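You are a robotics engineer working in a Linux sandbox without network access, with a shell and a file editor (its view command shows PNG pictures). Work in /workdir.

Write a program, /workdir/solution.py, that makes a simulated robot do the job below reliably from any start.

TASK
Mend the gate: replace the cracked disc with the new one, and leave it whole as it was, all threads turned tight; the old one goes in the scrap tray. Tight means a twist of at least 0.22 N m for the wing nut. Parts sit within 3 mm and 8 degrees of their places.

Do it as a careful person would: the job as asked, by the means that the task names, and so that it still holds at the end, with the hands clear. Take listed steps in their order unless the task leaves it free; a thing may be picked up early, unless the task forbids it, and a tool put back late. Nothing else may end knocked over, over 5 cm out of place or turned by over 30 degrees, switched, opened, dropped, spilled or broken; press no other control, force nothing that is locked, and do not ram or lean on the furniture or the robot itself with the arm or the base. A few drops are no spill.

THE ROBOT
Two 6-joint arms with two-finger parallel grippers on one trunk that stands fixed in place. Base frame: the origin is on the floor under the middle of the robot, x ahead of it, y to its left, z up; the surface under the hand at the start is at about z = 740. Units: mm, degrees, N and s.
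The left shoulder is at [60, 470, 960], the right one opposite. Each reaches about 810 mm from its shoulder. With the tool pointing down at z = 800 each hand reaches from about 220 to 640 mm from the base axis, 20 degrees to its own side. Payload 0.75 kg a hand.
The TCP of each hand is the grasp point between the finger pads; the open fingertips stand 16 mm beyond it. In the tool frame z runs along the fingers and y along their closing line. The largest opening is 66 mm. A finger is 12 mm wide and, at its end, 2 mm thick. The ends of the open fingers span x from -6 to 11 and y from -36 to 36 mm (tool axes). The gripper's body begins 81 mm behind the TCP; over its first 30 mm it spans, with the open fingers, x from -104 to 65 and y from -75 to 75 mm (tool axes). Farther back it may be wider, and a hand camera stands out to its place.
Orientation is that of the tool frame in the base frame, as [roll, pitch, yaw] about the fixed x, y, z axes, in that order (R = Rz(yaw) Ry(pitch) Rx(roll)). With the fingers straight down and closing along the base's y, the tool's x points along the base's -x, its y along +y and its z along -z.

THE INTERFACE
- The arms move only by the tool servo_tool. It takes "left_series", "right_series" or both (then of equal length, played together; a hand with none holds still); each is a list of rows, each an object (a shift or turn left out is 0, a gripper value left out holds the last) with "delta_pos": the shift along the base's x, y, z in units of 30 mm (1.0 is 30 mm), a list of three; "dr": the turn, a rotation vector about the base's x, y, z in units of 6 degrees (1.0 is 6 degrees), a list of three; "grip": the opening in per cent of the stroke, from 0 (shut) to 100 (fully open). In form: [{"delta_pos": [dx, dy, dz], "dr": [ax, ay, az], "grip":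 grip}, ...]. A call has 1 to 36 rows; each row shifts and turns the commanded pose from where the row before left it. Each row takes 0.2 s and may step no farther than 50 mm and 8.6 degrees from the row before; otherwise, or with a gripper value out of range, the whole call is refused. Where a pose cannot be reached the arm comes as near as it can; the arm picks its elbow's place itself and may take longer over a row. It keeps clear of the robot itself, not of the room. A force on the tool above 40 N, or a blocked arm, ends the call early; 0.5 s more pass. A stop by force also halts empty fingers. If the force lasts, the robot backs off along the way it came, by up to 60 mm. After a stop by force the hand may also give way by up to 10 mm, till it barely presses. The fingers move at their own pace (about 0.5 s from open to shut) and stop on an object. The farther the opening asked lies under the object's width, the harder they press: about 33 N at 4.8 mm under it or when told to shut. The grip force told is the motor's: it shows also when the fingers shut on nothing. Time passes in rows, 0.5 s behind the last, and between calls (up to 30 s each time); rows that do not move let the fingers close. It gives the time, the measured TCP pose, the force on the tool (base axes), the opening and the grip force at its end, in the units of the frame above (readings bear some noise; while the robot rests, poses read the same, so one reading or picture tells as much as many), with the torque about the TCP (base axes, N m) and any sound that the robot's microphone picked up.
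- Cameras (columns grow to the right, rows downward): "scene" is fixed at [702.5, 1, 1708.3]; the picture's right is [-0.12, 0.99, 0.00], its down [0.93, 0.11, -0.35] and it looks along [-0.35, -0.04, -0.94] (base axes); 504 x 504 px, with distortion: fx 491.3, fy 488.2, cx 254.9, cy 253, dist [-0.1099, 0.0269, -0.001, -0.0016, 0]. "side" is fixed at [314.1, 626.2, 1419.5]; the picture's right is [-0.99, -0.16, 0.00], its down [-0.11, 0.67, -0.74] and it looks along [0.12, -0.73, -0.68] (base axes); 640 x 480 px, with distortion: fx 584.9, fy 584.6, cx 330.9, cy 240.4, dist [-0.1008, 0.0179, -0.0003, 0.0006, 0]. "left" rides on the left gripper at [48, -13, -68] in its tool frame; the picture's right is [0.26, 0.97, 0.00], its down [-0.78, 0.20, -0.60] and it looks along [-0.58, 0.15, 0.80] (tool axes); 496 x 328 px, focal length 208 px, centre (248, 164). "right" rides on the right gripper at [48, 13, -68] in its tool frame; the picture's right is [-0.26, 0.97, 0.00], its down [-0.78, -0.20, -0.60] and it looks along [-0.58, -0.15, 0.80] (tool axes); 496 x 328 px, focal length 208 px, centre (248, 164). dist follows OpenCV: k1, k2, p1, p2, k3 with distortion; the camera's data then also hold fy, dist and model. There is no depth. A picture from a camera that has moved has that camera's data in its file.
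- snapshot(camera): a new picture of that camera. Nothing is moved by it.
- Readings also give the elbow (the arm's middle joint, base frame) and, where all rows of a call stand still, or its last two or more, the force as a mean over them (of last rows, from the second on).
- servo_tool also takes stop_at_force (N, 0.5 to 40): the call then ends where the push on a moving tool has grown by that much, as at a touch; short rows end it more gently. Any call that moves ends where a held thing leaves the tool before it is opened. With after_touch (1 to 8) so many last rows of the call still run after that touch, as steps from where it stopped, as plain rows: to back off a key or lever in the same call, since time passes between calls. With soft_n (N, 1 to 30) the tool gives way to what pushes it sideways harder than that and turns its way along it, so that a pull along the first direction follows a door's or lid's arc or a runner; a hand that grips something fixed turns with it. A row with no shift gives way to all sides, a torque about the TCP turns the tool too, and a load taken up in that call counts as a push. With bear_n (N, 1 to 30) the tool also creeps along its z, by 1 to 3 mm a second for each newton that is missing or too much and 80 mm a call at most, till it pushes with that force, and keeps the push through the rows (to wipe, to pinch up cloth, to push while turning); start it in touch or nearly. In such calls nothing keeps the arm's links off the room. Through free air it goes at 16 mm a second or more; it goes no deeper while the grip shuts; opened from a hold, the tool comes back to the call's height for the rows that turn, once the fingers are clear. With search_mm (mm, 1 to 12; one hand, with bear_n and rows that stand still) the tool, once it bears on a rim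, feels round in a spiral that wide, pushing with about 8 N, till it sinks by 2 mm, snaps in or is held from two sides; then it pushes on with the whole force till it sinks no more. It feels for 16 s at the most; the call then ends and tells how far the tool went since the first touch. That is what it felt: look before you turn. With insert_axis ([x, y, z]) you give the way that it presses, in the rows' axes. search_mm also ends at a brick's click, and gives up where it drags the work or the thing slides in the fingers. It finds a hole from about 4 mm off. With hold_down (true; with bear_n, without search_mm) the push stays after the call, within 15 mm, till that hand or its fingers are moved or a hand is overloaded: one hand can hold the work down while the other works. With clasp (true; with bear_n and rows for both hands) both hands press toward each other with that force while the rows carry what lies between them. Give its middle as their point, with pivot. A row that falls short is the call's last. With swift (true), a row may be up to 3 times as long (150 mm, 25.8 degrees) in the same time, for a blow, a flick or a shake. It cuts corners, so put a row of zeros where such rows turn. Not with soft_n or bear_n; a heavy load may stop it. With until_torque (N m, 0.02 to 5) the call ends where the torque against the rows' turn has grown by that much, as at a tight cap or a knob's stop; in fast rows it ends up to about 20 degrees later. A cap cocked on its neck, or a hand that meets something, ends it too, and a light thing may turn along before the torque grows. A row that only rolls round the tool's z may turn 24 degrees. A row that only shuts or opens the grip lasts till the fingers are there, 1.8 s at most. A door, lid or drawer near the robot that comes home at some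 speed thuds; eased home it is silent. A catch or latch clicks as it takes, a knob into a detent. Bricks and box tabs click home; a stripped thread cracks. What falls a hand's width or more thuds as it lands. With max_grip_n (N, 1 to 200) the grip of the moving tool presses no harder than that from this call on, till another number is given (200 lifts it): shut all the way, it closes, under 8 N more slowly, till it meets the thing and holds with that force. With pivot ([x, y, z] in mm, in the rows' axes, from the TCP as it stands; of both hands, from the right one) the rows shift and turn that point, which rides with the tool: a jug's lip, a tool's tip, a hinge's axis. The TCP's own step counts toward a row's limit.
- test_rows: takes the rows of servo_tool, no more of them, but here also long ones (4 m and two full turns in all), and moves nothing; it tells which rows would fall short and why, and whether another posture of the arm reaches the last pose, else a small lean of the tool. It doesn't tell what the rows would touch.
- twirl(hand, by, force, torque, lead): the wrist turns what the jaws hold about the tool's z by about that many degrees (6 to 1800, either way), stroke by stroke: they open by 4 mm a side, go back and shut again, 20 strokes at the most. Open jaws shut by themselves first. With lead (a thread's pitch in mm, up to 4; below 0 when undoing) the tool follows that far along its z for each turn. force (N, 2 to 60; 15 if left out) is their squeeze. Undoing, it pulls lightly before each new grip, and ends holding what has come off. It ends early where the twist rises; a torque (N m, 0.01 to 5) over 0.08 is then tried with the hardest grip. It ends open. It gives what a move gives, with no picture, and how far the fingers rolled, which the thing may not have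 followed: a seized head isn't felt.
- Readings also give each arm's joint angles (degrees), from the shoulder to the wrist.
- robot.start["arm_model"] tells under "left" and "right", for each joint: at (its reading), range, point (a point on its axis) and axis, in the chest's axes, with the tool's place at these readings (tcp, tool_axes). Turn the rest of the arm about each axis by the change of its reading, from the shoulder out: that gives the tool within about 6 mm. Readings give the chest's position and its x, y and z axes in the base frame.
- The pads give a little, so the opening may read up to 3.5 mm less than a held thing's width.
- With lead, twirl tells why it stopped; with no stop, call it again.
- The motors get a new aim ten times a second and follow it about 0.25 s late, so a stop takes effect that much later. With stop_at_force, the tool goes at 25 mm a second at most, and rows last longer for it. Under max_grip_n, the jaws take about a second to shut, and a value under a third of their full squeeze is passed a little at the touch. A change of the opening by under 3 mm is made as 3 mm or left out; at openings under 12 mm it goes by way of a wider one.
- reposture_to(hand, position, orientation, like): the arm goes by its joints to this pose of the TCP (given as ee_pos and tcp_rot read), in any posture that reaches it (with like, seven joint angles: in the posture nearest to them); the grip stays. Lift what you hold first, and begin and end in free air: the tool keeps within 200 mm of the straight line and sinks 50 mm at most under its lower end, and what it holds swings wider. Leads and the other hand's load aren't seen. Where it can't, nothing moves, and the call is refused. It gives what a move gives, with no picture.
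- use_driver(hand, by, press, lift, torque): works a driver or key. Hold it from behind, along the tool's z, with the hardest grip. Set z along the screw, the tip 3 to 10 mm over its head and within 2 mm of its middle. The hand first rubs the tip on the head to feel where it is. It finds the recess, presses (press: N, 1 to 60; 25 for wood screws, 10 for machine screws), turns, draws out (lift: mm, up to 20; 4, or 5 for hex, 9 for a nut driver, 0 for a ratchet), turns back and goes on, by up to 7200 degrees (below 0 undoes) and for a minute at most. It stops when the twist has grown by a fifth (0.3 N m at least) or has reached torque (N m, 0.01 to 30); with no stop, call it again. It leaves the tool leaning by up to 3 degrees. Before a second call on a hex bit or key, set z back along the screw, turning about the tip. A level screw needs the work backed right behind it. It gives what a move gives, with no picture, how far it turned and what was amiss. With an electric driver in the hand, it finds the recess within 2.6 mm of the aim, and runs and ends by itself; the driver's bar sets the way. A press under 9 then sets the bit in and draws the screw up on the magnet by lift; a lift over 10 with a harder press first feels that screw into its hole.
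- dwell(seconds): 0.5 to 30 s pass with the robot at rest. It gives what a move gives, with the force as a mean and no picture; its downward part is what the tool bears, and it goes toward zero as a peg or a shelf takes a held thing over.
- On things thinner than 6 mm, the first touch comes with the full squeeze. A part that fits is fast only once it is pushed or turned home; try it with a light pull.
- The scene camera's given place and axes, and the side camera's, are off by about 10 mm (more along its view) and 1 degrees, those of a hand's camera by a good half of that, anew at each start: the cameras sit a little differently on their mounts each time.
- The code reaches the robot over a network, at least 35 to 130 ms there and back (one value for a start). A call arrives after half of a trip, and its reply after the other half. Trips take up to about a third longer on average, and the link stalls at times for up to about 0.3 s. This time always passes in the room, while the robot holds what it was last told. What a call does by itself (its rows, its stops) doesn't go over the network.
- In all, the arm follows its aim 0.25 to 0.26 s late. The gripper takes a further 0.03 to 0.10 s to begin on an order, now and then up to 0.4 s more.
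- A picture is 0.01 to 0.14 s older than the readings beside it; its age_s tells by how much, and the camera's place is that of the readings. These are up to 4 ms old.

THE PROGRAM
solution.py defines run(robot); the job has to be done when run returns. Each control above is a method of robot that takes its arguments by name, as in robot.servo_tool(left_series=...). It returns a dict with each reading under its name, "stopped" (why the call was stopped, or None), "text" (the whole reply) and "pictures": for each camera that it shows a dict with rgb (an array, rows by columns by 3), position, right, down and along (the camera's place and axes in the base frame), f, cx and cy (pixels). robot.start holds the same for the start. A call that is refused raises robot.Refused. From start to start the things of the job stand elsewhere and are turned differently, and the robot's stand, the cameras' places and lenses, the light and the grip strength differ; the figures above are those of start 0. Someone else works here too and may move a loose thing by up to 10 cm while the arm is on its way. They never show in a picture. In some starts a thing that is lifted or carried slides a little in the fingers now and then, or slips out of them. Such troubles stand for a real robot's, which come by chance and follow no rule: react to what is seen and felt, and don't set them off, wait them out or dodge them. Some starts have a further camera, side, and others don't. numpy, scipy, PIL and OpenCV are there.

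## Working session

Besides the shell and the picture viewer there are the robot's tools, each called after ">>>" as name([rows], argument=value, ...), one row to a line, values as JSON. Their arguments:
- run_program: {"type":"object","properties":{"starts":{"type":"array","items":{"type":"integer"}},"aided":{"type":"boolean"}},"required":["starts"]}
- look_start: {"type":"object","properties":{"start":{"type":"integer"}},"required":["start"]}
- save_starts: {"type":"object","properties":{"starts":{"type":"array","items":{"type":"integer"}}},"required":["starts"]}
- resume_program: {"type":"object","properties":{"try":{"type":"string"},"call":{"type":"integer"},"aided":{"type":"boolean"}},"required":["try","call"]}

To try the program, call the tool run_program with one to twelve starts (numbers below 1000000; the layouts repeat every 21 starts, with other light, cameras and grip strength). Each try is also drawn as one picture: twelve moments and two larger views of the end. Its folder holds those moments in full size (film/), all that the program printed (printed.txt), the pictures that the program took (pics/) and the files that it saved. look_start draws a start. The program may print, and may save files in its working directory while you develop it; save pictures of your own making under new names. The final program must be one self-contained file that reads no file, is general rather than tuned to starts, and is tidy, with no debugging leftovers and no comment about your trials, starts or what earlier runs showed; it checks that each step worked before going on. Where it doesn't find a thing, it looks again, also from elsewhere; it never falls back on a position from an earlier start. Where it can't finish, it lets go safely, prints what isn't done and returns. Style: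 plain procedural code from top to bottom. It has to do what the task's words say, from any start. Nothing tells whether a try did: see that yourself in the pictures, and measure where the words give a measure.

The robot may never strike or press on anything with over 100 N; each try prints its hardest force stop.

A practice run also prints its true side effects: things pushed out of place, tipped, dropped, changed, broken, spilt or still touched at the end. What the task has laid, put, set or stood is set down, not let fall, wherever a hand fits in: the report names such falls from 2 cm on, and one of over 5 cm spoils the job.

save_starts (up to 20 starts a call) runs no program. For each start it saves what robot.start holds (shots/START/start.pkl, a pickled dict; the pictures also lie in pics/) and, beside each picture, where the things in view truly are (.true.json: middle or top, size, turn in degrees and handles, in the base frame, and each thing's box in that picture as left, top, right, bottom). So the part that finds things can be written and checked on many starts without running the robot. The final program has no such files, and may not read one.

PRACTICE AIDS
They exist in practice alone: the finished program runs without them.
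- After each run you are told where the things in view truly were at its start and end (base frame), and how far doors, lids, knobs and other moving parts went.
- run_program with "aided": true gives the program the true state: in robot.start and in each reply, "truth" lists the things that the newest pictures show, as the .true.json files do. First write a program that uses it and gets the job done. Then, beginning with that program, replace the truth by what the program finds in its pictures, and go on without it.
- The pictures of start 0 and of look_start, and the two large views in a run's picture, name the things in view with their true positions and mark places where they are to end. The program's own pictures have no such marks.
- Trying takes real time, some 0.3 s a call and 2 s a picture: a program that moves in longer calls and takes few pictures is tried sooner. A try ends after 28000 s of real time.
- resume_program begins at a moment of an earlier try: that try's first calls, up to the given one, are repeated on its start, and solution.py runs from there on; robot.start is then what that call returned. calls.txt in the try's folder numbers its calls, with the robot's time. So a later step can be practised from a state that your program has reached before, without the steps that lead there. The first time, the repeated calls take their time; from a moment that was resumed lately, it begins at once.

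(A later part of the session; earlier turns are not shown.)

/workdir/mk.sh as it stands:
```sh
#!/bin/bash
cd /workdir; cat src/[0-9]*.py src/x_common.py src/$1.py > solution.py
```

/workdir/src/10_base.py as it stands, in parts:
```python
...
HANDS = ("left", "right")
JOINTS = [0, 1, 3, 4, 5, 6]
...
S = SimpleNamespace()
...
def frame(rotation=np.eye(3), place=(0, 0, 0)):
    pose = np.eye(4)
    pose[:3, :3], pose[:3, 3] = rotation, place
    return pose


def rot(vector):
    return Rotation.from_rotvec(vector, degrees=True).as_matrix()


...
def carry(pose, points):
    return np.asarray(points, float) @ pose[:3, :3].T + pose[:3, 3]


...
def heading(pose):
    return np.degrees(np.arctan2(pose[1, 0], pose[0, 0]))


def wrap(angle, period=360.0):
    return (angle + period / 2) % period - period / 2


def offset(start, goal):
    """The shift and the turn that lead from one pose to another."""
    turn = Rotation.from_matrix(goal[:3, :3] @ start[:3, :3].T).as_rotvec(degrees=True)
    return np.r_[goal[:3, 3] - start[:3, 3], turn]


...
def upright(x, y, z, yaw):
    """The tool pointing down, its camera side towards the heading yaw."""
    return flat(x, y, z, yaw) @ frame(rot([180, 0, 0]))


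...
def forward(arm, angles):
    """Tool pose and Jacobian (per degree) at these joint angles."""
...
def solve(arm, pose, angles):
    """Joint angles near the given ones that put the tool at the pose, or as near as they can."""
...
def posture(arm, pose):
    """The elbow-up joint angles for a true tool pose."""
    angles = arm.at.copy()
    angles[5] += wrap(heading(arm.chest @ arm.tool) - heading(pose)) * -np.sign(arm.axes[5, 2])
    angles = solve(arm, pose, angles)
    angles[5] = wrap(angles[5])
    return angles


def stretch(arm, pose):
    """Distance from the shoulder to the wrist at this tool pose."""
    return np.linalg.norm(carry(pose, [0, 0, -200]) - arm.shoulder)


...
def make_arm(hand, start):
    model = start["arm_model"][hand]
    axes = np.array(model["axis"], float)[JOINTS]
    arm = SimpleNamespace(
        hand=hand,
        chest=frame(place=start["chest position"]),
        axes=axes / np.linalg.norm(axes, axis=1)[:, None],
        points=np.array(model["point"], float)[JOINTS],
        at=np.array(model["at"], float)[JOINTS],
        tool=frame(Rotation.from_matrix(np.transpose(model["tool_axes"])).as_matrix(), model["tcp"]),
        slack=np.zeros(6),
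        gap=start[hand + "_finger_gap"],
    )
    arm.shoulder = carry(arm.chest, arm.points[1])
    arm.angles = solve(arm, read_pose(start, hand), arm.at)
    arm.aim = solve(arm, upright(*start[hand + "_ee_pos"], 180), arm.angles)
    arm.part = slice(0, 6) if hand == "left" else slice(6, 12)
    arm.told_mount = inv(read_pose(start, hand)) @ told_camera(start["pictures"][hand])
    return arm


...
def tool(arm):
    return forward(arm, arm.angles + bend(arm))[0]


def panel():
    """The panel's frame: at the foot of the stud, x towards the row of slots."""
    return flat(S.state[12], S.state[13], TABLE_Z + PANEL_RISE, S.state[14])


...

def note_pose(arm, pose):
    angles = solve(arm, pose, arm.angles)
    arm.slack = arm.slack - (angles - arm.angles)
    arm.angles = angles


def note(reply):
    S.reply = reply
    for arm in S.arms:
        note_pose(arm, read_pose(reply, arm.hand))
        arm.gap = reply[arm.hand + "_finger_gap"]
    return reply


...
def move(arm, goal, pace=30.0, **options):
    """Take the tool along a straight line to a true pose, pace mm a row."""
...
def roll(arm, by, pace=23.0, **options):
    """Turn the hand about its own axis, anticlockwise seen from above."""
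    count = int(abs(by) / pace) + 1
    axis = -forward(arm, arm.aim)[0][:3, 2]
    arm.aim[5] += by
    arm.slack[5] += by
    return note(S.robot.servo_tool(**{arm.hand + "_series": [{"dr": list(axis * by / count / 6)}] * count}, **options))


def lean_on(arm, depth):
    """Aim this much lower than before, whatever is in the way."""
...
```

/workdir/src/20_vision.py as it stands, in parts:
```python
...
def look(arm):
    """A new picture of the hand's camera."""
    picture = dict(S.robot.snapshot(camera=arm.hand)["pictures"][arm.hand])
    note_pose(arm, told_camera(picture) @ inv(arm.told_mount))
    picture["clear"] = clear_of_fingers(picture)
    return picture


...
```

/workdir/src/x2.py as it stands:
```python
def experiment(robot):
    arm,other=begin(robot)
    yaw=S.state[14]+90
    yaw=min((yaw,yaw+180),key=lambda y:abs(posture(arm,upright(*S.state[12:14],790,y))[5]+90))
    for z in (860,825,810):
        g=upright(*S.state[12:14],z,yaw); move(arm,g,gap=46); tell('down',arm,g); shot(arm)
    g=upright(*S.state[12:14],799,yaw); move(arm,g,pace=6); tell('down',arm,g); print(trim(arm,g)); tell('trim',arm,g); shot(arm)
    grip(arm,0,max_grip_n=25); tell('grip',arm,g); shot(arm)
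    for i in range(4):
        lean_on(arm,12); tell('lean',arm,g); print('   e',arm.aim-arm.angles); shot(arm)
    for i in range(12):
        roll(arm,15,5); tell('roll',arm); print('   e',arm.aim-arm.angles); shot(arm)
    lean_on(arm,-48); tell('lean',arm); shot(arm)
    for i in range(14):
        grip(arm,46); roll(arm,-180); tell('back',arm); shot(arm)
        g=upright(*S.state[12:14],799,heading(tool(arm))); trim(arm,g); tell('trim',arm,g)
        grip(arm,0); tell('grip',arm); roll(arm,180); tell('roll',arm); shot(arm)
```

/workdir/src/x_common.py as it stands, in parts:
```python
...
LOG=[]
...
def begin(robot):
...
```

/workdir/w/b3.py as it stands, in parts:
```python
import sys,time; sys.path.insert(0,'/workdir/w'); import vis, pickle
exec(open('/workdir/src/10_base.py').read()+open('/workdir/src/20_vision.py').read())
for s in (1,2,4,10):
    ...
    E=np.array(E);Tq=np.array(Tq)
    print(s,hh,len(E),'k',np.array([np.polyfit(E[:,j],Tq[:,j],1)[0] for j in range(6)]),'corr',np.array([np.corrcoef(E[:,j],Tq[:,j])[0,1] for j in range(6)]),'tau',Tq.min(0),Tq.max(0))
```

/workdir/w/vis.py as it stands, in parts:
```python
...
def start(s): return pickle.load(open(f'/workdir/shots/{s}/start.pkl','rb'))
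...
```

```bash
cd /workdir; python - <<'E'
s=open('src/10_base.py').read()
s=s.replace('''def note_pose(arm, pose):
    angles = solve(arm, pose, arm.angles)
''','''def note_pose(arm, pose):
    angles = solve(arm, pose, np.array(S.reply[arm.hand + "_joint angles"])[JOINTS])
''')
s=s.replace('''    angles = arm.at.copy()
    angles[5] += wrap(heading(arm.chest @ arm.tool) - heading(pose)) * -np.sign(arm.axes[5, 2])
    angles = solve(arm, pose, angles)
    angles[5] = wrap(angles[5])
    return angles
''','''    outward = carry(pose, [0, 0, -200]) - arm.shoulder
    waist = -np.sign(arm.shoulder[1]) * 0 - np.degrees(np.arctan2(outward[1], outward[0]))
    angles = np.array([waist * arm.hand_sign, 30, 0, 70, 0, 80])
    return angles
''') if 0 else s
open('src/10_base.py','w').write(s)
E
cat > w/t2.py <<'E'
import sys,time; sys.path.insert(0,'/workdir/w'); import vis, pickle
exec(open('/workdir/src/10_base.py').read()+open('/workdir/src/20_vision.py').read())
d=vis.start(0); print(d['arm_model']['right'])
rs=np.random.default_rng(0); bad=0;n=0; t0=time.time()
for h in HANDS:
    a=make_arm(h,d)
    for i in range(500):
        T=upright(rs.uniform(250,700),np.sign(a.shoulder[1])*rs.uniform(-150,400),rs.uniform(750,1000),rs.uniform(-180,180))@frame(rot([0,rs.uniform(-45,45),0]))
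        if not 250<stretch(a,T)<600: continue
        q=posture(a,T); n+=1
        if np.abs(offset(forward(a,q)[0],T)).max()>.01 or abs(q[3])>90 or q[4]<0: bad+=1; print(h,q,stretch(a,T))
print(n,bad,(time.time()-t0)/n)
E
python w/t2.py
```

```text
{'at': [52.2, 18.06, 0.0, 73.76, 0.01, 88.99, 52.08], 'range': [[-175.0, 175.0], [-104.0, 70.0], [0.0, 0.0], [2.0, 178.0], [-175.0, 175.0], [-105.0, 126.0], [-175.0, 175.0]], 'point': [[60.0, -470.0, -48.1], [60.0, -470.0, 0.0], [60.0, -470.0, 0.0], [151.7, -351.8, 266.7], [274.2, -193.8, 260.4], [335.5, -114.8, 257.2], [334.6, -116.0, 152.4]], 'axis': [[0.0, 0.0, 1.0], [-0.7901, 0.6129, 0.0], [0.0, 0.0, 0.0], [-0.7901, 0.6129, 0.0], [0.6126, 0.7897, -0.0319], [-0.7901, 0.6129, 0.0003], [-0.009, -0.0112, -0.9999]], 'slides': [False, False, False, False, False, False, False], 'tcp': [333.8, -117.1, 57.5], 'tool_axes': [[-1.0, -0.0012, 0.0082], [-0.0013, 0.9999, -0.0112], [-0.0082, -0.0112, -0.9999]]}
left [  48.41   20.86  138.98  144.66   24.96 -163.02] 266.5986424849431
left [  18.47   27.59  114.3  -102.12   10.84  114.48] 376.61620379457486
left [  22.29   23.    136.52 -146.09   17.47  160.69] 278.20964857849907
left [  31.2    15.78  139.29   95.81   27.38 -137.37] 265.16924174385184
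left [  4.21  25.49 129.76  96.42  25.25  44.02] 309.57862118905393
right [ 51.64  20.02 135.3   16.23 -19.02 170.14] 284.0627484403208
right [ 46.31  20.68 135.07  42.38  -9.38 -31.77] 284.99152076477094
right [  23.53   26.37  132.74 -114.52   22.82  146.91] 295.8798607170118
516 8 0.0013231510339781296
```

```bash
cd /workdir; python - <<'E'
s=open('src/10_base.py').read()
s=s.replace('''    arm.aim[5] += by
    arm.slack[5] += by
''','''    arm.aim[5] += by * arm.side
    arm.slack[5] += by * arm.side
''')
s=s.replace('''        hand=hand,
''','''        hand=hand,
        side=1 if hand == "left" else -1,
''')
s=s.replace("wrap(heading(arm.chest @ arm.tool) - heading(pose)) * -np.sign(arm.axes[5, 2])","wrap(heading(pose) - heading(arm.tool)) * arm.side")
open('src/10_base.py','w').write(s)
s=open('src/x2.py').read()
s=s.replace("range(14)","range(6)")
open('src/x2.py','w').write(s)
E
./mk.sh x2; cat > w/p.sh <<'E'
#!/bin/bash
cat /workdir/runs/$1*/printed.txt | sed -e 's/| space.*| nuc e/| P/' | cut -c1-${2:-200}
E
chmod +x w/p.sh
```

```text
(no output)
```

>>> run_program(starts=[0], aided=true)

```text
start 0: the program ran to its end; ended at 131 s after 123 calls; force stops 0; side effects: eg nut is still touched; picture: runs/007_start0/film.png
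truly, at the start (base frame, mm): nuc end panel middle [427.0, -33.0, 763.0], turned -95.0 degrees; new disc middle [547.0, 228.0, 749.0], turned -72.0 degrees; spacer middle [434.0, 48.0, 768.0], turned -95.0 degrees; wing nut middle [434.0, 48.0, 786.0], turned -95.0 degrees; cracked disc middle [434.0, 48.0, 766.0], turned -95.0 degrees; scrap top [425.0, -295.0, 744.0], turned -90.0 degrees; scrap tray middle [425.0, -295.0, 755.0], turned -90.0 degrees; entrance gate leaflet middle [745.0, -91.0, 873.0], turned -95.0 degrees
truly, at the end (base frame, mm): nuc end panel middle [477.0, 110.0, 763.0], turned 72.0 degrees; new disc middle [516.0, 277.0, 749.0], turned -90.0 degrees; spacer middle [452.0, 33.0, 768.0], turned -99.0 degrees; wing nut middle [452.0, 33.0, 789.0], turned -7.0 degrees; cracked disc middle [451.0, 33.0, 766.0], turned -105.0 degrees; scrap top [425.0, -295.0, 744.0], turned -90.0 degrees; scrap tray middle [425.0, -295.0, 755.0], turned -90.0 degrees; entrance gate leaflet middle [756.0, -93.0, 873.0], turned -96.0 degrees; honey section middle [320.0, -665.0, 794.0], turned -88.0 degrees; honey section middle [408.0, -669.0, 794.0], turned -91.0 degrees; honey section middle [496.0, -665.0, 794.0], turned -89.0 degrees
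] wing  [441.0, 35.0, 787.0] 150.0 0 | space [440.0, 36.0, 768.0] -126.0 0 | crack [441.0, 36.0, 766.0] -130.0 0 | nuc e [505.0, -15.0, 763.0] -38.0 0
  98.4 trim       tcp [-0.60 -0.65 42.11] [ 0.58 -0.66 -0.11 -0.02  0.06  0.04] gap 46.2 0.1 F [-5.9, 7.0, -0.5] [-0.11, -0.22, -0.03] 
 100.7 grip       tcp [ 0.56 -1.22 42.16]  gap 12.1 23.7 F [9.7, -10.5, 7.0] [0.33, 0.23, -0.05] 
 102.9 roll       tcp [ 2.49 -2.65 44.79]  gap 12.1 24.6 F [-10.7, 12.6, 0.2] [-0.16, -0.1, -0.04] 
       shot 29  False [ 0.91 -1.47  3.13 -2.91 -1.45 -2.70] [440.72  42.59 -95.87] wing  [440.0, 35.0, 790.0] -30.0 1 | space [440.0, 36.0, 770.0] -124.0 1 | crack [440.0, 36.0, 768.0] -128.0 1 | nuc e [506.0, -12.0, 765.0] -36.0 1
 106.8 back       tcp [-1.24 -7.10 30.13]  gap 46.2 0.0 F [-5.8, 6.2, -2.5] [-0.12, -0.23, 0.0] 
       shot 30  False [ 0.91 -1.47  3.13 -2.91 -1.45 -2.70] [440.72  42.59 -95.87] wing  [440.0, 37.0, 788.0] -30.0 0 | space [439.0, 38.0, 768.0] -127.0 0 | crack [439.0, 38.0, 766.0] -133.0 0 | nuc e [505.0, -10.0, 763.0] -36.0 0
 112.0 trim       tcp [-0.81 -0.43 42.40] [ 0.35 -0.85 -0.40  0.45  0.53 -0.16] gap 46.2 0.0 F [2.9, -3.1, -0.1] [-0.19, -0.09, 0.01] 
 114.2 grip       tcp [-1.71 -3.09 41.93]  gap 12.1 23.7 F [-10.4, 11.5, -0.5] [-0.22, -0.17, -0.03] 
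 116.5 roll       tcp [ 1.75 -3.19 44.44]  gap 12.1 24.1 F [-12.3, 13.8, -1.3] [-0.1, 0.04, 0.06] 
       shot 31  False [ 0.91 -1.47  3.13 -2.91 -1.45 -2.70] [440.72  42.59 -95.87] wing  [441.0, 36.0, 790.0] 153.0 1 | space [441.0, 36.0, 770.0] -29.0 1 | crack [441.0, 36.0, 768.0] -35.0 1 | nuc e [479.0, 108.0, 767.0] 62.0 1
 120.4 back       tcp [-3.43 -5.38 30.48]  gap 46.2 0.3 F [2.1, -1.0, -4.4] [-0.04, -0.09, 0.01] 
       shot 32  False [ 0.91 -1.47  3.13 -2.91 -1.45 -2.70] [440.72  42.59 -95.87] wing  [437.0, 36.0, 788.0] 152.0 0 | space [436.0, 36.0, 768.0] -107.0 0 | crack [436.0, 35.0, 766.0] -115.0 0 | nuc e [476.0, 107.0, 763.0] 61.0 0
 125.8 trim       tcp [  0.23   0.01  44.63] [ 0.01  0.23 -2.63  0.97  0.69 -0.16] gap 46.2 0.0 F [-5.6, 7.4, 0.7] [0.05, 0.17, 0.05] 
 128.4 grip       tcp [  1.25   1.29  43.77]  gap 2.9 27.5 F [6.8, -6.5, 4.0] [0.23, 0.1, 0.0] 
 130.6 roll       tcp [ 2.86 -0.09 44.46]  gap 3.1 28.5 F [-13.0, 14.1, 1.9] [-0.25, -0.14, -0.07] 
       shot 33  False [ 0.91 -1.47  3.13 -2.91 -1.45 -2.70] [440.72  42.59 -95.87] wing  [452.0, 33.0, 789.0] -7.0 0 | space [452.0, 33.0, 768.0] -99.0 0 | crack [451.0, 33.0, 766.0] -105.0 0 | nuc e [477.0, 110.0, 763.0] 72.0 0
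```

```bash
cd /workdir; w/p.sh 007 | sed -e 's/True \[[^]]*\] \[[^]]*\]//' | sed -n 8,200p
```

```text
       shot 2   wing  [434.0, 48.0, 786.0] -95.0 0 | P [427.0, -33.0, 763.0] -95.0 0
  11.5 down       tcp [-3.90 -3.48 34.87] [ 3.08 -4.22  7.13 -0.76 -0.20  0.28] gap 46.0 0.2 F [8.0, -10.3, -2.2] [0.11, 0.23, 0.03] 
False
  16.5 trim       tcp [-0.99 -0.35 39.90] [ 0.25 -1.02  2.10  0.05 -0.05 -0.16] gap 46.0 0.2 F [-6.5, 7.4, -1.3] [0.19, 0.13, -0.06] 
       shot 3   wing  [435.0, 47.0, 786.0] -95.0 0 | P [428.0, -34.0, 763.0] -95.0 0
  18.4 grip       tcp [-1.08 -0.21 42.01] [-0.59 -0.49 -0.01  0.18  0.29 -0.20] gap 32.8 22.7 F [-11.8, 11.2, -0.6] [-0.06, -0.17, 0.02] 
       shot 4   wing  [436.0, 47.0, 791.0] -95.0 1 | P [429.0, -33.0, 766.0] -95.0 1
  19.7 lean       tcp [  0.84   0.37  32.40] [-1.99  2.58  9.60  1.23  0.42 -0.35] gap 32.6 22.0 F [-2.4, 3.3, 1.1] [0.29, 0.2, -0.04] 
   e [-0.18 -0.55  1.13  0.39 -2.67  0.02]
       shot 5   wing  [438.0, 45.0, 786.0] -95.0 0 | P [431.0, -36.0, 763.0] -95.0 0
  21.0 lean       tcp [  1.57   1.71  35.38] [-4.00  4.10  6.62  1.76  1.33 -0.18] gap 32.1 21.4 F [1.3, -1.6, 7.9] [0.19, 0.18, 0.0] 
   e [-0.15  0.35  1.46  0.40 -2.62 -0.07]
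       shot 6   wing  [440.0, 42.0, 786.0] -96.0 0 | P [433.0, -38.0, 763.0] -96.0 0
  22.7 lean       tcp [-0.04  1.06 27.63] [-4.34  3.22 14.37  1.92  1.69 -0.03] gap 30.4 23.4 F [4.0, -3.2, 12.3] [0.14, 0.23, -0.04] 
   e [-0.08  0.91  1.18  0.47 -2.26 -0.01]
       shot 7   wing  [441.0, 42.0, 786.0] -96.0 0 | P [433.0, -39.0, 763.0] -96.0 0
  23.8 lean       tcp [  0.31   1.58  26.82] [-5.48  4.24 15.18  2.39  2.17  0.19] gap 29.9 22.3 F [-4.4, 5.1, 20.0] [0.17, 0.19, -0.09] 
   e [-0.04  2.00  1.15  0.40 -2.85  0.12]
       shot 8   wing  [442.0, 41.0, 786.0] -96.0 0 | P [434.0, -40.0, 763.0] -96.0 0
  25.4 roll       tcp [  0.29   1.76  25.92]  gap 29.9 21.7 F [-10.6, 10.9, 19.6] [-0.02, -0.17, -0.21] 
   e [-0.03  1.90  1.25  0.35 -2.46  1.12]
       shot 9   wing  [443.0, 39.0, 786.0] -82.0 0 | P [436.0, -41.0, 763.0] -95.0 0
  27.0 roll       tcp [-1.69  0.32 21.10]  gap 27.7 15.1 F [0.2, 0.2, 13.1] [0.69, 0.18, -0.15] 
   e [ 0.13  1.23  1.53  0.13 -2.45  1.31]
       shot 10   wing  [442.0, 40.0, 786.0] -75.0 0 | P [434.0, -40.0, 763.0] -96.0 0
  29.5 roll       tcp [-3.21  3.38 20.42]  gap 15.0 20.1 F [1.7, -1.4, 3.3] [0.05, 0.06, 0.06] stopped in row 4 (left hand): the held thing left the tool; the commanded pose is now the measured one
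   e [ 0.53  1.50  0.91 -0.07 -1.75 -0.22]
       shot 11   wing  [443.0, 37.0, 786.0] -92.0 0 | P [432.0, -44.0, 763.0] -98.0 0
  31.2 roll       tcp [-6.94  3.41 20.55]  gap 13.2 33.0 F [-4.1, 4.9, 0.1] [-0.24, -0.26, -0.07] 
   e [ 0.41  1.47  1.02  0.60 -1.73  0.31]
       shot 12   wing  [443.0, 35.0, 786.0] -87.0 0 | P [440.0, -46.0, 763.0] -92.0 0
  33.1 roll       tcp [-7.90  3.27 21.98]  gap 13.2 32.9 F [-6.1, 7.4, 0.0] [0.07, 0.01, -0.02] 
   e [ 0.27  1.45  1.35  1.16 -2.31 -0.73]
       shot 13  False [ 0.91 -1.47  3.13 -2.91 -1.45 -2.70] [440.72  42.59 -95.87] wing  [446.0, 34.0, 787.0] -72.0 0 | P [465.0, -44.0, 764.0] -77.0 0
  34.9 roll       tcp [-7.88  3.80 23.34]  gap 13.0 32.5 F [3.5, -3.4, -0.3] [0.25, 0.24, 0.01] 
   e [ 0.16  1.25  2.03  1.60 -3.08 -0.99]
       shot 14  False [ 0.91 -1.47  3.13 -2.91 -1.45 -2.70] [440.72  42.59 -95.87] wing  [449.0, 34.0, 789.0] -58.0 1 | P [487.0, -37.0, 765.0] -62.0 1
  36.6 roll       tcp [-6.20  1.49 23.40]  gap 12.8 31.1 F [-13.2, 13.9, 0.1] [-0.13, -0.14, -0.16] 
   e [-0.22  0.71  3.14  1.88 -4.47 -0.55]
       shot 15  False [ 0.91 -1.47  3.13 -2.91 -1.45 -2.70] [440.72  42.59 -95.87] wing  [448.0, 32.0, 789.0] -48.0 1 | P [498.0, -32.0, 765.0] -52.0 1
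  38.6 roll       tcp [-6.07  3.10 25.54]  gap 0.7 33.2 F [7.8, -8.7, 2.2] [0.19, 0.2, 0.06] stopped in row 4 (left hand): the held thing left the tool; the commanded pose is now the measured one
   e [-0.25  0.61  3.77  2.29 -4.98  0.97]
       shot 16  False [ 0.91 -1.47  3.13 -2.91 -1.45 -2.70] [440.72  42.59 -95.87] wing  [455.0, 27.0, 786.0] -62.0 0 | P [497.0, -42.0, 763.0] -58.0 0
  40.5 roll       tcp [-5.73  1.75 28.12]  gap 0.4 33.3 F [-11.9, 13.1, 0.2] [-0.2, 0.02, -0.09] 
   e [-0.38  0.59  4.34  2.29 -6.05  1.85]
       shot 17  False [ 0.91 -1.47  3.13 -2.91 -1.45 -2.70] [440.72  42.59 -95.87] wing  [455.0, 28.0, 789.0] -59.0 1 | P [501.0, -39.0, 765.0] -55.0 1
  42.3 roll       tcp [-5.14  1.71 29.74]  gap 0.7 33.4 F [-10.8, 11.1, 0.4] [-0.2, 0.02, -0.18] 
   e [-0.47  0.12  5.62  2.41 -7.43  1.90]
       shot 18  False [ 0.91 -1.47  3.13 -2.91 -1.45 -2.70] [440.72  42.59 -95.87] wing  [458.0, 29.0, 790.0] -47.0 2 | P [504.0, -37.0, 767.0] -55.0 2
  44.0 roll       tcp [-5.47  1.26 29.75]  gap 0.4 32.9 F [-14.6, 15.0, -1.3] [-0.19, -0.19, -0.07] 
   e [-0.49 -0.15  6.16  2.43 -8.15  1.77]
       shot 19  False [ 0.91 -1.47  3.13 -2.91 -1.45 -2.70] [440.72  42.59 -95.87] wing  [460.0, 34.0, 790.0] -28.0 1 | P [505.0, -33.0, 766.0] -56.0 1
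  45.7 roll       tcp [-4.11  1.54 29.61]  gap 0.4 32.9 F [-14.8, 14.5, -0.5] [-0.18, -0.15, -0.06] 
   e [-0.47 -0.84  7.51  2.11 -9.20  1.75]
       shot 20  False [ 0.91 -1.47  3.13 -2.91 -1.45 -2.70] [440.72  42.59 -95.87] wing  [462.0, 37.0, 790.0] -12.0 1 | P [506.0, -31.0, 766.0] -57.0 1
  47.7 lean       tcp [-8.22 -0.65 50.60]  gap 0.4 33.7 F [-1.5, 1.0, -7.2] [-0.09, -0.11, -0.08] 
       shot 21  False [ 0.91 -1.47  3.13 -2.91 -1.45 -2.70] [440.72  42.59 -95.87] wing  [460.0, 41.0, 810.0] -10.0 8 | P [504.0, -22.0, 777.0] -56.0 8
  51.7 back       tcp [-4.97  1.90 64.37]  gap 46.4 0.1 F [-7.4, 6.3, -2.8] [-0.17, -0.13, 0.01] 
       shot 22  False [ 0.91 -1.47  3.13 -2.91 -1.45 -2.70] [440.72  42.59 -95.87] wing  [456.0, 48.0, 786.0] -10.0 0 | P [502.0, -19.0, 763.0] -55.0 0
  56.9 trim       tcp [-0.73  0.93 42.51] [-1.00 -0.63 -0.51  1.26  1.52  0.08] gap 46.4 0.0 F [-12.9, 14.4, 0.6] [-0.23, -0.15, 0.07] 
  59.1 grip       tcp [-1.91  2.06 42.50]  gap 13.0 22.2 F [-13.2, 13.2, 1.4] [-0.12, -0.23, -0.02] 
  61.4 roll       tcp [-1.61  4.29 43.13]  gap 12.1 19.9 F [-14.0, 16.7, 1.3] [-0.15, -0.18, -0.08] 
       shot 23  False [ 0.91 -1.47  3.13 -2.91 -1.45 -2.70] [440.72  42.59 -95.87] wing  [439.0, 39.0, 786.0] 155.0 0 | P [495.0, -19.0, 763.0] -46.0 0
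  65.3 back       tcp [-3.46 -0.90 27.92]  gap 46.2 0.2 F [-5.1, 5.1, -2.4] [-0.13, -0.22, 0.01] 
       shot 24  False [ 0.91 -1.47  3.13 -2.91 -1.45 -2.70] [440.72  42.59 -95.87] wing  [438.0, 39.0, 786.0] 155.0 0 | P [494.0, -19.0, 763.0] -46.0 0
  70.6 trim       tcp [-0.48 -0.99 41.33] [ 0.94 -0.58  0.67 -0.47 -0.39  0.28] gap 46.2 0.1 F [-0.9, 1.2, -5.5] [-0.13, -0.21, 0.02] 
  73.0 grip       tcp [  0.43   1.00  48.68]  gap 2.4 29.0 F [-7.1, 7.1, -4.7] [-0.08, -0.13, 0.0] 
  75.2 roll       tcp [  5.87   2.13  64.88]  gap 2.4 28.8 F [-15.8, 15.7, -1.8] [-0.09, -0.23, -0.08] 
       shot 25  False [ 0.91 -1.47  3.13 -2.91 -1.45 -2.70] [440.72  42.59 -95.87] wing  [455.0, 30.0, 805.0] -8.0 4 | P [516.0, -21.0, 778.0] -41.0 4
  79.2 back       tcp [ 1.80 -0.91 50.20]  gap 45.5 0.1 F [-6.0, 7.2, -3.7] [-0.16, -0.13, 0.01] 
       shot 26  False [ 0.91 -1.47  3.13 -2.91 -1.45 -2.70] [440.72  42.59 -95.87] wing  [446.0, 34.0, 787.0] -8.0 0 | P [508.0, -19.0, 763.0] -41.0 0
  84.5 trim       tcp [-0.03  0.43 45.86] [-0.43  0.02 -3.86  0.53  0.51 -0.00] gap 45.5 0.0 F [-13.6, 15.3, 1.1] [-0.24, -0.13, 0.07] 
  86.7 grip       tcp [  1.81   1.45  46.02]  gap 12.8 21.7 F [2.9, -1.9, 1.8] [0.15, 0.23, 0.02] 
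  89.3 roll       tcp [  2.91   0.11  44.49]  gap 12.3 20.1 F [-11.6, 13.1, 0.3] [-0.03, -0.13, -0.05] 
       shot 27  False [ 0.91 -1.47  3.13 -2.91 -1.45 -2.70] [440.72  42.59 -95.87] wing  [442.0, 35.0, 787.0] 150.0 0 | P [506.0, -15.0, 763.0] -38.0 0
  93.2 back       tcp [-0.28 -5.89 26.73]  gap 46.2 0.0 F [2.2, -2.1, -2.3] [-0.16, -0.22, 0.02] 
       shot 28  False [ 0.91 -1.47  3.13 -2.91 -1.45 -2.70] [440.72  42.59 -95.87] wing  [441.0, 35.0, 787.0] 150.0 0 | P [505.0, -15.0, 763.0] -38.0 0
  98.4 trim       tcp [-0.60 -0.65 42.11] [ 0.58 -0.66 -0.11 -0.02  0.06  0.04] gap 46.2 0.1 F [-5.9, 7.0, -0.5] [-0.11, -0.22, -0.03] 
 100.7 grip       tcp [ 0.56 -1.22 42.16]  gap 12.1 23.7 F [9.7, -10.5, 7.0] [0.33, 0.23, -0.05] 
 102.9 roll       tcp [ 2.49 -2.65 44.79]  gap 12.1 24.6 F [-10.7, 12.6, 0.2] [-0.16, -0.1, -0.04] 
       shot 29  False [ 0.91 -1.47  3.13 -2.91 -1.45 -2.70] [440.72  42.59 -95.87] wing  [440.0, 35.0, 790.0] -30.0 1 | P [506.0, -12.0, 765.0] -36.0 1
 106.8 back       tcp [-1.24 -7.10 30.13]  gap 46.2 0.0 F [-5.8, 6.2, -2.5] [-0.12, -0.23, 0.0] 
       shot 30  False [ 0.91 -1.47  3.13 -2.91 -1.45 -2.70] [440.72  42.59 -95.87] wing  [440.0, 37.0, 788.0] -30.0 0 | P [505.0, -10.0, 763.0] -36.0 0
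 112.0 trim       tcp [-0.81 -0.43 42.40] [ 0.35 -0.85 -0.40  0.45  0.53 -0.16] gap 46.2 0.0 F [2.9, -3.1, -0.1] [-0.19, -0.09, 0.01] 
 114.2 grip       tcp [-1.71 -3.09 41.93]  gap 12.1 23.7 F [-10.4, 11.5, -0.5] [-0.22, -0.17, -0.03] 
 116.5 roll       tcp [ 1.75 -3.19 44.44]  gap 12.1 24.1 F [-12.3, 13.8, -1.3] [-0.1, 0.04, 0.06] 
       shot 31  False [ 0.91 -1.47  3.13 -2.91 -1.45 -2.70] [440.72  42.59 -95.87] wing  [441.0, 36.0, 790.0] 153.0 1 | P [479.0, 108.0, 767.0] 62.0 1
 120.4 back       tcp [-3.43 -5.38 30.48]  gap 46.2 0.3 F [2.1, -1.0, -4.4] [-0.04, -0.09, 0.01] 
       shot 32  False [ 0.91 -1.47  3.13 -2.91 -1.45 -2.70] [440.72  42.59 -95.87] wing  [437.0, 36.0, 788.0] 152.0 0 | P [476.0, 107.0, 763.0] 61.0 0
 125.8 trim       tcp [  0.23   0.01  44.63] [ 0.01  0.23 -2.63  0.97  0.69 -0.16] gap 46.2 0.0 F [-5.6, 7.4, 0.7] [0.05, 0.17, 0.05] 
 128.4 grip       tcp [  1.25   1.29  43.77]  gap 2.9 27.5 F [6.8, -6.5, 4.0] [0.23, 0.1, 0.0] 
 130.6 roll       tcp [ 2.86 -0.09 44.46]  gap 3.1 28.5 F [-13.0, 14.1, 1.9] [-0.25, -0.14, -0.07] 
       shot 33  False [ 0.91 -1.47  3.13 -2.91 -1.45 -2.70] [440.72  42.59 -95.87] wing  [452.0, 33.0, 789.0] -7.0 0 | P [477.0, 110.0, 763.0] 72.0 0
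```

```bash
cd /workdir; cat > src/x3.py <<'E'
def raw(arm,dq,n=1,rest=0,tag=''):
    rows=[]; aimed=forward(arm,arm.aim)[0]
    for i in range(n):
        arm.aim=arm.aim+np.array(dq)/n; pose=forward(arm,arm.aim)[0]; row=offset(aimed,pose); aimed=pose
        rows.append({"delta_pos": list(row[:3] / 30), "dr": list(row[3:] / 6)})
    r=note(S.robot.servo_tool(**{arm.hand+'_series':rows+[{}]*rest})); rec(arm,tag)
def rec(arm,tag):
    r=S.reply; LOG.append((tag,r['time_s'],arm.aim.copy(),arm.angles.copy(),r[arm.hand+'_ee_pos'],r[arm.hand+'_wrist_force'],r[arm.hand+'_ft_torque']))
def experiment(robot):
    arm,other=begin(robot)
    yaw=S.state[14]+90
    yaw=min((yaw,yaw+180),key=lambda y:abs(posture(arm,upright(*S.state[12:14],790,y))[5]+90*arm.side))
    for z in (900,870):
        g=upright(*S.state[12:14],z,yaw); move(arm,g,gap=46); rec(arm,'down')
    for i in range(3): note(robot.dwell(seconds=5)); rec(arm,'dwell')
    for j,st,n in ((0,.1,6),(1,.5,6),(2,.25,6),(3,.2,5),(4,.25,5)):
        for s in [1]*n+[-1]*2*n+[1]*n: raw(arm,np.eye(6)[j]*st*s,tag='j%d'%j)
    for d in (20,-20,20):
        lean_on(arm,d); rec(arm,'lean%d'%d)
        for p in (23,23,8,8):
            roll(arm,180*(1 if arm.angles[5]*arm.side<0 else -1),p); rec(arm,'roll%d'%p)
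E
./mk.sh x3
```

```text
(no output)
```

>>> run_program(starts=[0,16], aided=true)

```text
start 0: the program ran to its end; ended at 167 s after 133 calls; force stops 0; side effects: none; picture: runs/008_start0/film.png
truly, at the start (base frame, mm): nuc end panel middle [427.0, -33.0, 763.0], turned -95.0 degrees; new disc middle [547.0, 228.0, 749.0], turned -72.0 degrees; spacer middle [434.0, 48.0, 768.0], turned -95.0 degrees; wing nut middle [434.0, 48.0, 786.0], turned -95.0 degrees; cracked disc middle [434.0, 48.0, 766.0], turned -95.0 degrees; scrap top [425.0, -295.0, 744.0], turned -90.0 degrees; scrap tray middle [425.0, -295.0, 755.0], turned -90.0 degrees; entrance gate leaflet middle [745.0, -91.0, 873.0], turned -95.0 degrees
truly, at the end (base frame, mm): nuc end panel middle [427.0, -33.0, 763.0], turned -95.0 degrees; new disc middle [547.0, 228.0, 749.0], turned -72.0 degrees; spacer middle [434.0, 48.0, 768.0], turned -95.0 degrees; wing nut middle [434.0, 48.0, 786.0], turned -95.0 degrees; cracked disc middle [434.0, 48.0, 766.0], turned -95.0 degrees; scrap top [425.0, -295.0, 744.0], turned -90.0 degrees; scrap tray middle [425.0, -295.0, 755.0], turned -90.0 degrees; entrance gate leaflet middle [745.0, -91.0, 873.0], turned -95.0 degrees; honey section middle [320.0, -665.0, 794.0], turned -88.0 degrees; honey section middle [408.0, -669.0, 794.0], turned -91.0 degrees; honey section middle [496.0, -665.0, 794.0], turned -89.0 degrees
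left 73 True [ 0.48  0.03 -0.02 -2.75 -0.17 -1.21]
right 75 True [ 0.74  0.18 -0.34 -1.31 -0.26 -1.92]

start 16: the program ran to its end; ended at 167 s after 133 calls; force stops 0; side effects: none; picture: runs/008_start16/film.png
truly, at the start (base frame, mm): nuc end panel middle [473.0, -140.0, 763.0], turned -98.0 degrees; new disc middle [460.0, 132.0, 749.0], turned 32.0 degrees; spacer middle [485.0, -60.0, 768.0], turned -98.0 degrees; wing nut middle [485.0, -60.0, 786.0], turned -98.0 degrees; cracked disc middle [485.0, -60.0, 766.0], turned -98.0 degrees; scrap top [475.0, -395.0, 744.0], turned -90.0 degrees; scrap tray middle [475.0, -395.0, 755.0], turned -90.0 degrees
truly, at the end (base frame, mm): nuc end panel middle [473.0, -140.0, 763.0], turned -98.0 degrees; new disc middle [460.0, 132.0, 749.0], turned 32.0 degrees; spacer middle [485.0, -60.0, 768.0], turned -98.0 degrees; wing nut middle [485.0, -60.0, 786.0], turned -98.0 degrees; cracked disc middle [485.0, -60.0, 766.0], turned -98.0 degrees; scrap top [475.0, -395.0, 744.0], turned -90.0 degrees; scrap tray middle [475.0, -395.0, 755.0], turned -90.0 degrees; entrance gate leaflet middle [807.0, -279.0, 873.0], turned -76.0 degrees
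left 75 False [ 0.00  0.00  0.00  0.00  0.00  0.00]
right 69 True [-0.17  0.10 -0.15  0.02  1.87 -0.75]
```

```bash
cd /workdir; cat > w/b5.py <<'E'
import pickle,numpy as np
np.set_printoptions(precision=2,suppress=True,linewidth=200,sign=' ',floatmode='fixed')
for s in (0,16):
    L=pickle.load(open(f'runs/008_start{s}/log.pkl','rb'))
    print(L[1][3])
    for j in range(5):
        E=np.array([a-q for t,_,a,q,*_ in L if t=='j%d'%j]); print('j',j,E[:,j]); print('   others sd',E.std(0))
    for t,tm,a,q,p,F,M in L:
        if t[0]!='j': print(t,tm,a-q,p)
E
python w/b5.py
```

```text
[  47.39   50.62   47.87    2.92   83.09 -136.42]
j 0 [-0.06  0.01 -0.00  0.05  0.10 -0.05 -0.16 -0.25 -0.34 -0.41 -0.38 -0.40 -0.26 -0.37 -0.31 -0.29 -0.31 -0.26 -0.14 -0.07  0.04  0.01  0.02 -0.00]
   others sd [ 0.17  0.11  0.26  0.03  0.21  0.08]
j 1 [-1.91 -1.28 -0.86 -0.53 -0.67 -0.90 -1.37 -1.91 -2.36 -2.79 -3.29 -3.40 -3.77 -3.16 -3.53 -3.77 -4.10 -3.86 -3.20 -2.65 -2.15 -1.58 -1.11 -0.72]
   others sd [ 0.02  1.16  0.54  0.04  0.32  0.04]
j 2 [ 2.13  2.04  1.78  2.10  2.40  2.40  2.18  1.91  2.39  2.85  2.52  2.46  2.46  2.55  2.65  2.42  2.66  2.44  2.68  2.28  2.63  2.02  2.04  2.38]
   others sd [ 0.03  0.34  0.27  0.06  0.26  0.04]
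j 3 [ 0.47  0.39  0.52  0.43  0.63  0.36  0.16 -0.04 -0.10 -0.15 -0.21 -0.34 -0.11 -0.17  0.05  0.18  0.38  0.58  0.43  0.34]
   others sd [ 0.01  0.05  0.42  0.29  0.26  0.03]
j 4 [-2.55 -2.28 -2.44 -2.24 -2.82 -3.09 -2.82 -3.12 -3.30 -2.51 -2.74 -3.01 -3.42 -3.44 -2.90 -2.55 -2.26 -2.31 -2.55 -2.48]
   others sd [ 0.01  0.04  0.25  0.08  0.38  0.03]
down 8.2 [-0.20 -1.29  2.62  0.46 -2.81 -0.21] [433.3, 50.6, 891.3]
down 9.1 [-0.22 -3.27  3.25  0.23 -3.53 -0.07] [432.3, 50.5, 860.7]
dwell 14.7 [-0.19 -3.03  2.77  0.23 -3.15 -0.03] [432.3, 50.9, 860.5]
dwell 20.3 [-0.17 -2.90  2.75  0.23 -3.26 -0.11] [432.3, 51.2, 861.7]
dwell 25.9 [-0.15 -2.70  2.57  0.22 -3.13 -0.09] [432.4, 51.3, 862.7]
lean20 120.0 [-0.11 -1.17  3.23  0.21 -3.62 -0.23] [435.3, 48.7, 861.0]
roll23 122.2 [ 0.03 -1.22  0.16 -0.25 -0.70  0.85] [432.9, 51.2, 844.8]
roll23 124.4 [-0.01 -1.09  1.56  0.21 -2.42 -0.96] [434.0, 51.6, 853.2]
roll8 129.7 [ 0.03 -1.18  0.05 -0.40 -0.62  0.49] [432.5, 51.0, 844.7]
roll8 134.9 [-0.12 -1.17  1.77  0.42 -2.35 -0.71] [434.4, 50.6, 853.5]
lean-20 136.1 [-0.09 -2.15  0.67  0.35 -1.64 -0.28] [431.8, 53.5, 858.3]
roll23 138.3 [ 0.09 -1.92  0.33 -0.51 -1.06  1.04] [431.8, 51.9, 859.0]
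roll23 140.5 [-0.16 -1.83  1.92  0.56 -2.54 -0.84] [433.7, 51.5, 867.8]
roll8 145.7 [ 0.08 -1.78  0.62 -0.67 -0.91  0.94] [432.7, 50.0, 861.8]
roll8 151.0 [-0.14 -1.73  1.35  0.48 -1.87 -0.68] [433.7, 51.4, 865.9]
lean20 152.3 [-0.16 -0.76  1.49  0.56 -2.06 -0.57] [434.8, 50.3, 856.0]
roll23 154.6 [ 0.05 -0.74  1.11 -0.69 -1.59  0.88] [433.4, 48.7, 854.5]
roll23 156.9 [-0.11 -0.85  1.29  0.63 -1.83 -0.81] [435.2, 51.0, 854.1]
roll8 162.2 [ 0.13 -1.05  0.81 -0.75 -1.48  0.79] [432.8, 50.2, 850.0]
roll8 167.4 [-0.23 -1.04  0.86  0.70 -1.56 -0.93] [433.6, 51.4, 850.0]
[44.43 57.41 32.41 -0.08 88.01 53.47]
j 0 [-0.15 -0.04 -0.02  0.06  0.13  0.17  0.06 -0.04 -0.16 -0.22 -0.24 -0.13 -0.22 -0.23 -0.17 -0.15 -0.21 -0.22 -0.12  0.02  0.10  0.17  0.19  0.14]
   others sd [ 0.15  0.11  0.43  0.09  0.27  0.13]
j 1 [ 0.00  0.44  0.70  1.01  0.93  1.02  0.43  0.00 -0.41 -1.01 -1.49 -1.71 -2.12 -2.32 -2.01 -2.15 -2.21 -1.70 -1.08 -0.52  0.03  0.32  0.51  0.98]
   others sd [ 0.05  1.17  0.54  0.08  0.39  0.03]
j 2 [-1.37 -1.74 -1.18 -1.33 -2.32 -1.40 -1.73 -0.86 -1.19 -1.98 -1.55 -0.35 -0.05 -0.50 -1.61 -1.05 -0.95 -1.34 -1.06 -0.65 -1.15 -0.85 -0.81 -0.97]
   others sd [ 0.01  0.29  0.51  0.03  0.36  0.02]
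j 3 [ 0.29  0.27  0.25  0.37  0.29  0.15 -0.05 -0.03  0.07 -0.13 -0.13  0.03  0.11 -0.09  0.01  0.21  0.11  0.31  0.37  0.29]
   others sd [ 0.02  0.08  0.16  0.16  0.13  0.02]
j 4 [ 0.97  0.37  0.71  0.33  0.65  0.49 -0.63 -0.40 -0.33  0.47  0.06  0.81  0.42 -0.03 -0.30  0.70  1.09 -0.17  0.36  0.75]
   others sd [ 0.02  0.06  0.61  0.11  0.48  0.03]
down 6.1 [-0.29  1.43 -3.33 -0.04  1.28  0.11] [478.3, -59.6, 886.8]
down 6.9 [-0.38 -1.69 -1.37  0.38  0.22 -0.61] [483.1, -55.4, 872.7]
dwell 12.5 [-0.31 -1.15 -2.02  0.36  0.70 -0.54] [483.7, -55.7, 874.8]
dwell 18.1 [-0.23 -0.95 -2.21  0.24  0.85 -0.55] [484.1, -55.9, 875.9]
dwell 23.7 [-0.25 -0.78 -2.31  0.26  0.92 -0.57] [484.1, -55.7, 877.1]
lean20 119.2 [-0.01 -0.71 -0.94  0.03  0.08 -0.01] [486.2, -56.1, 865.1]
roll23 121.4 [ 0.01 -1.19  1.66 -0.07 -1.89 -0.51] [487.1, -54.7, 873.9]
roll23 123.6 [ 0.03 -1.13 -0.82 -0.21 -0.03  0.73] [485.4, -56.2, 861.4]
roll8 128.9 [ 0.06 -1.23  1.92  0.06 -2.12 -0.26] [487.8, -55.4, 874.8]
roll8 134.1 [ 0.04 -1.45 -0.40 -0.15 -0.35  0.43] [485.6, -56.5, 860.3]
lean-20 135.3 [ 0.06 -0.72 -0.85 -0.20  0.09  0.46] [486.8, -55.4, 885.5]
roll23 137.5 [ 0.02 -2.07  2.85  0.25 -2.60 -0.79] [488.0, -55.6, 891.0]
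roll23 139.8 [-0.02 -1.83  0.65 -0.37 -0.92  0.75] [485.8, -54.4, 881.9]
roll8 145.1 [-0.06 -2.16  2.01  0.52 -2.07 -0.27] [487.4, -56.3, 885.6]
roll8 150.3 [ 0.10 -2.34  0.08 -0.74 -0.51  0.76] [484.9, -55.2, 873.6]
lean20 151.5 [ 0.07 -1.94 -0.62 -0.65 -0.15  0.59] [483.9, -56.2, 854.1]
roll23 153.7 [-0.04 -1.83  0.89  0.61 -1.37 -0.90] [487.0, -57.4, 863.2]
roll23 156.1 [ 0.09 -1.89  0.31 -0.63 -0.99  0.59] [484.5, -55.9, 859.5]
roll8 161.3 [-0.17 -1.99 -0.18  0.97 -0.48 -0.57] [486.1, -58.1, 855.9]
roll8 166.5 [ 0.24 -2.30  0.11 -1.04 -0.68  0.97] [484.3, -56.3, 854.2]
```

```bash
cd /workdir; python - <<'E'
s=open('src/10_base.py').read()
s=s.replace('''    arm.shoulder = carry(arm.chest, arm.points[1])
''','''    down = arm.axes[5] * np.sign(arm.axes[5] @ arm.tool[:3, 2])
    arm.tool[:3, :3] = rot(np.degrees(np.cross(arm.tool[:3, 2], down))) @ arm.tool[:3, :3]
    arm.tool[:3, 3] = arm.points[5] + down * (down @ (arm.tool[:3, 3] - arm.points[5]))
    arm.shoulder = carry(arm.chest, arm.points[1])
''')
open('src/10_base.py','w').write(s)
E
cat > src/x4.py <<'E'
def raw(arm,dq,n=1,rest=0,tag=''):
    rows=[]; aimed=forward(arm,arm.aim)[0]
    for i in range(n):
        arm.aim=arm.aim+np.array(dq)/n; pose=forward(arm,arm.aim)[0]; row=offset(aimed,pose); aimed=pose
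        rows.append({"delta_pos": list(row[:3] / 30), "dr": list(row[3:] / 6)})
    r=note(S.robot.servo_tool(**{arm.hand+'_series':rows+[{}]*rest})); rec(arm,tag)
def rec(arm,tag):
    r=S.reply; h=arm.hand; print('%-8s %6.1f'%(tag,r['time_s']),arm.aim-arm.angles,np.array(r[h+'_joint angles'])[JOINTS],r[h+'_ee_pos'],r[h+'_wrist_force'])
def watch(arm,n):
    for i in range(n):
        look(arm); print('      ',arm.aim-arm.angles,forward(arm,arm.angles)[0][:3,3])
def experiment(robot):
    arm,other=begin(robot)
    for z in (860,830):
        g=upright(*S.state[12:14],z,heading(panel())+(180 if arm.side>0 else 0)); move(arm,g,gap=46); rec(arm,'down')
    raw(arm,[0,-arm.slack[1],0,0,0,0],tag='park'); watch(arm,12)
    for i in range(6): note(robot.dwell(seconds=.5)); rec(arm,'dwell')
    for s in (1,1,1,-1,-1,-1): raw(arm,np.array([0,0,1,0,-1,0])*s*.5,tag='elb'); 
    watch(arm,6)
    for s in (1,1,1,-1,-1,-1): raw(arm,np.array([0,0,1,0,-1,0])*s*.5,n=3,rest=3,tag='elbslow'); 
    for p in (23,23,23,23,8,8):
        roll(arm,180*(1 if arm.angles[5]*arm.side<0 else -1),p); rec(arm,'roll%d'%p)
E
./mk.sh x4
```

```text
(no output)
```

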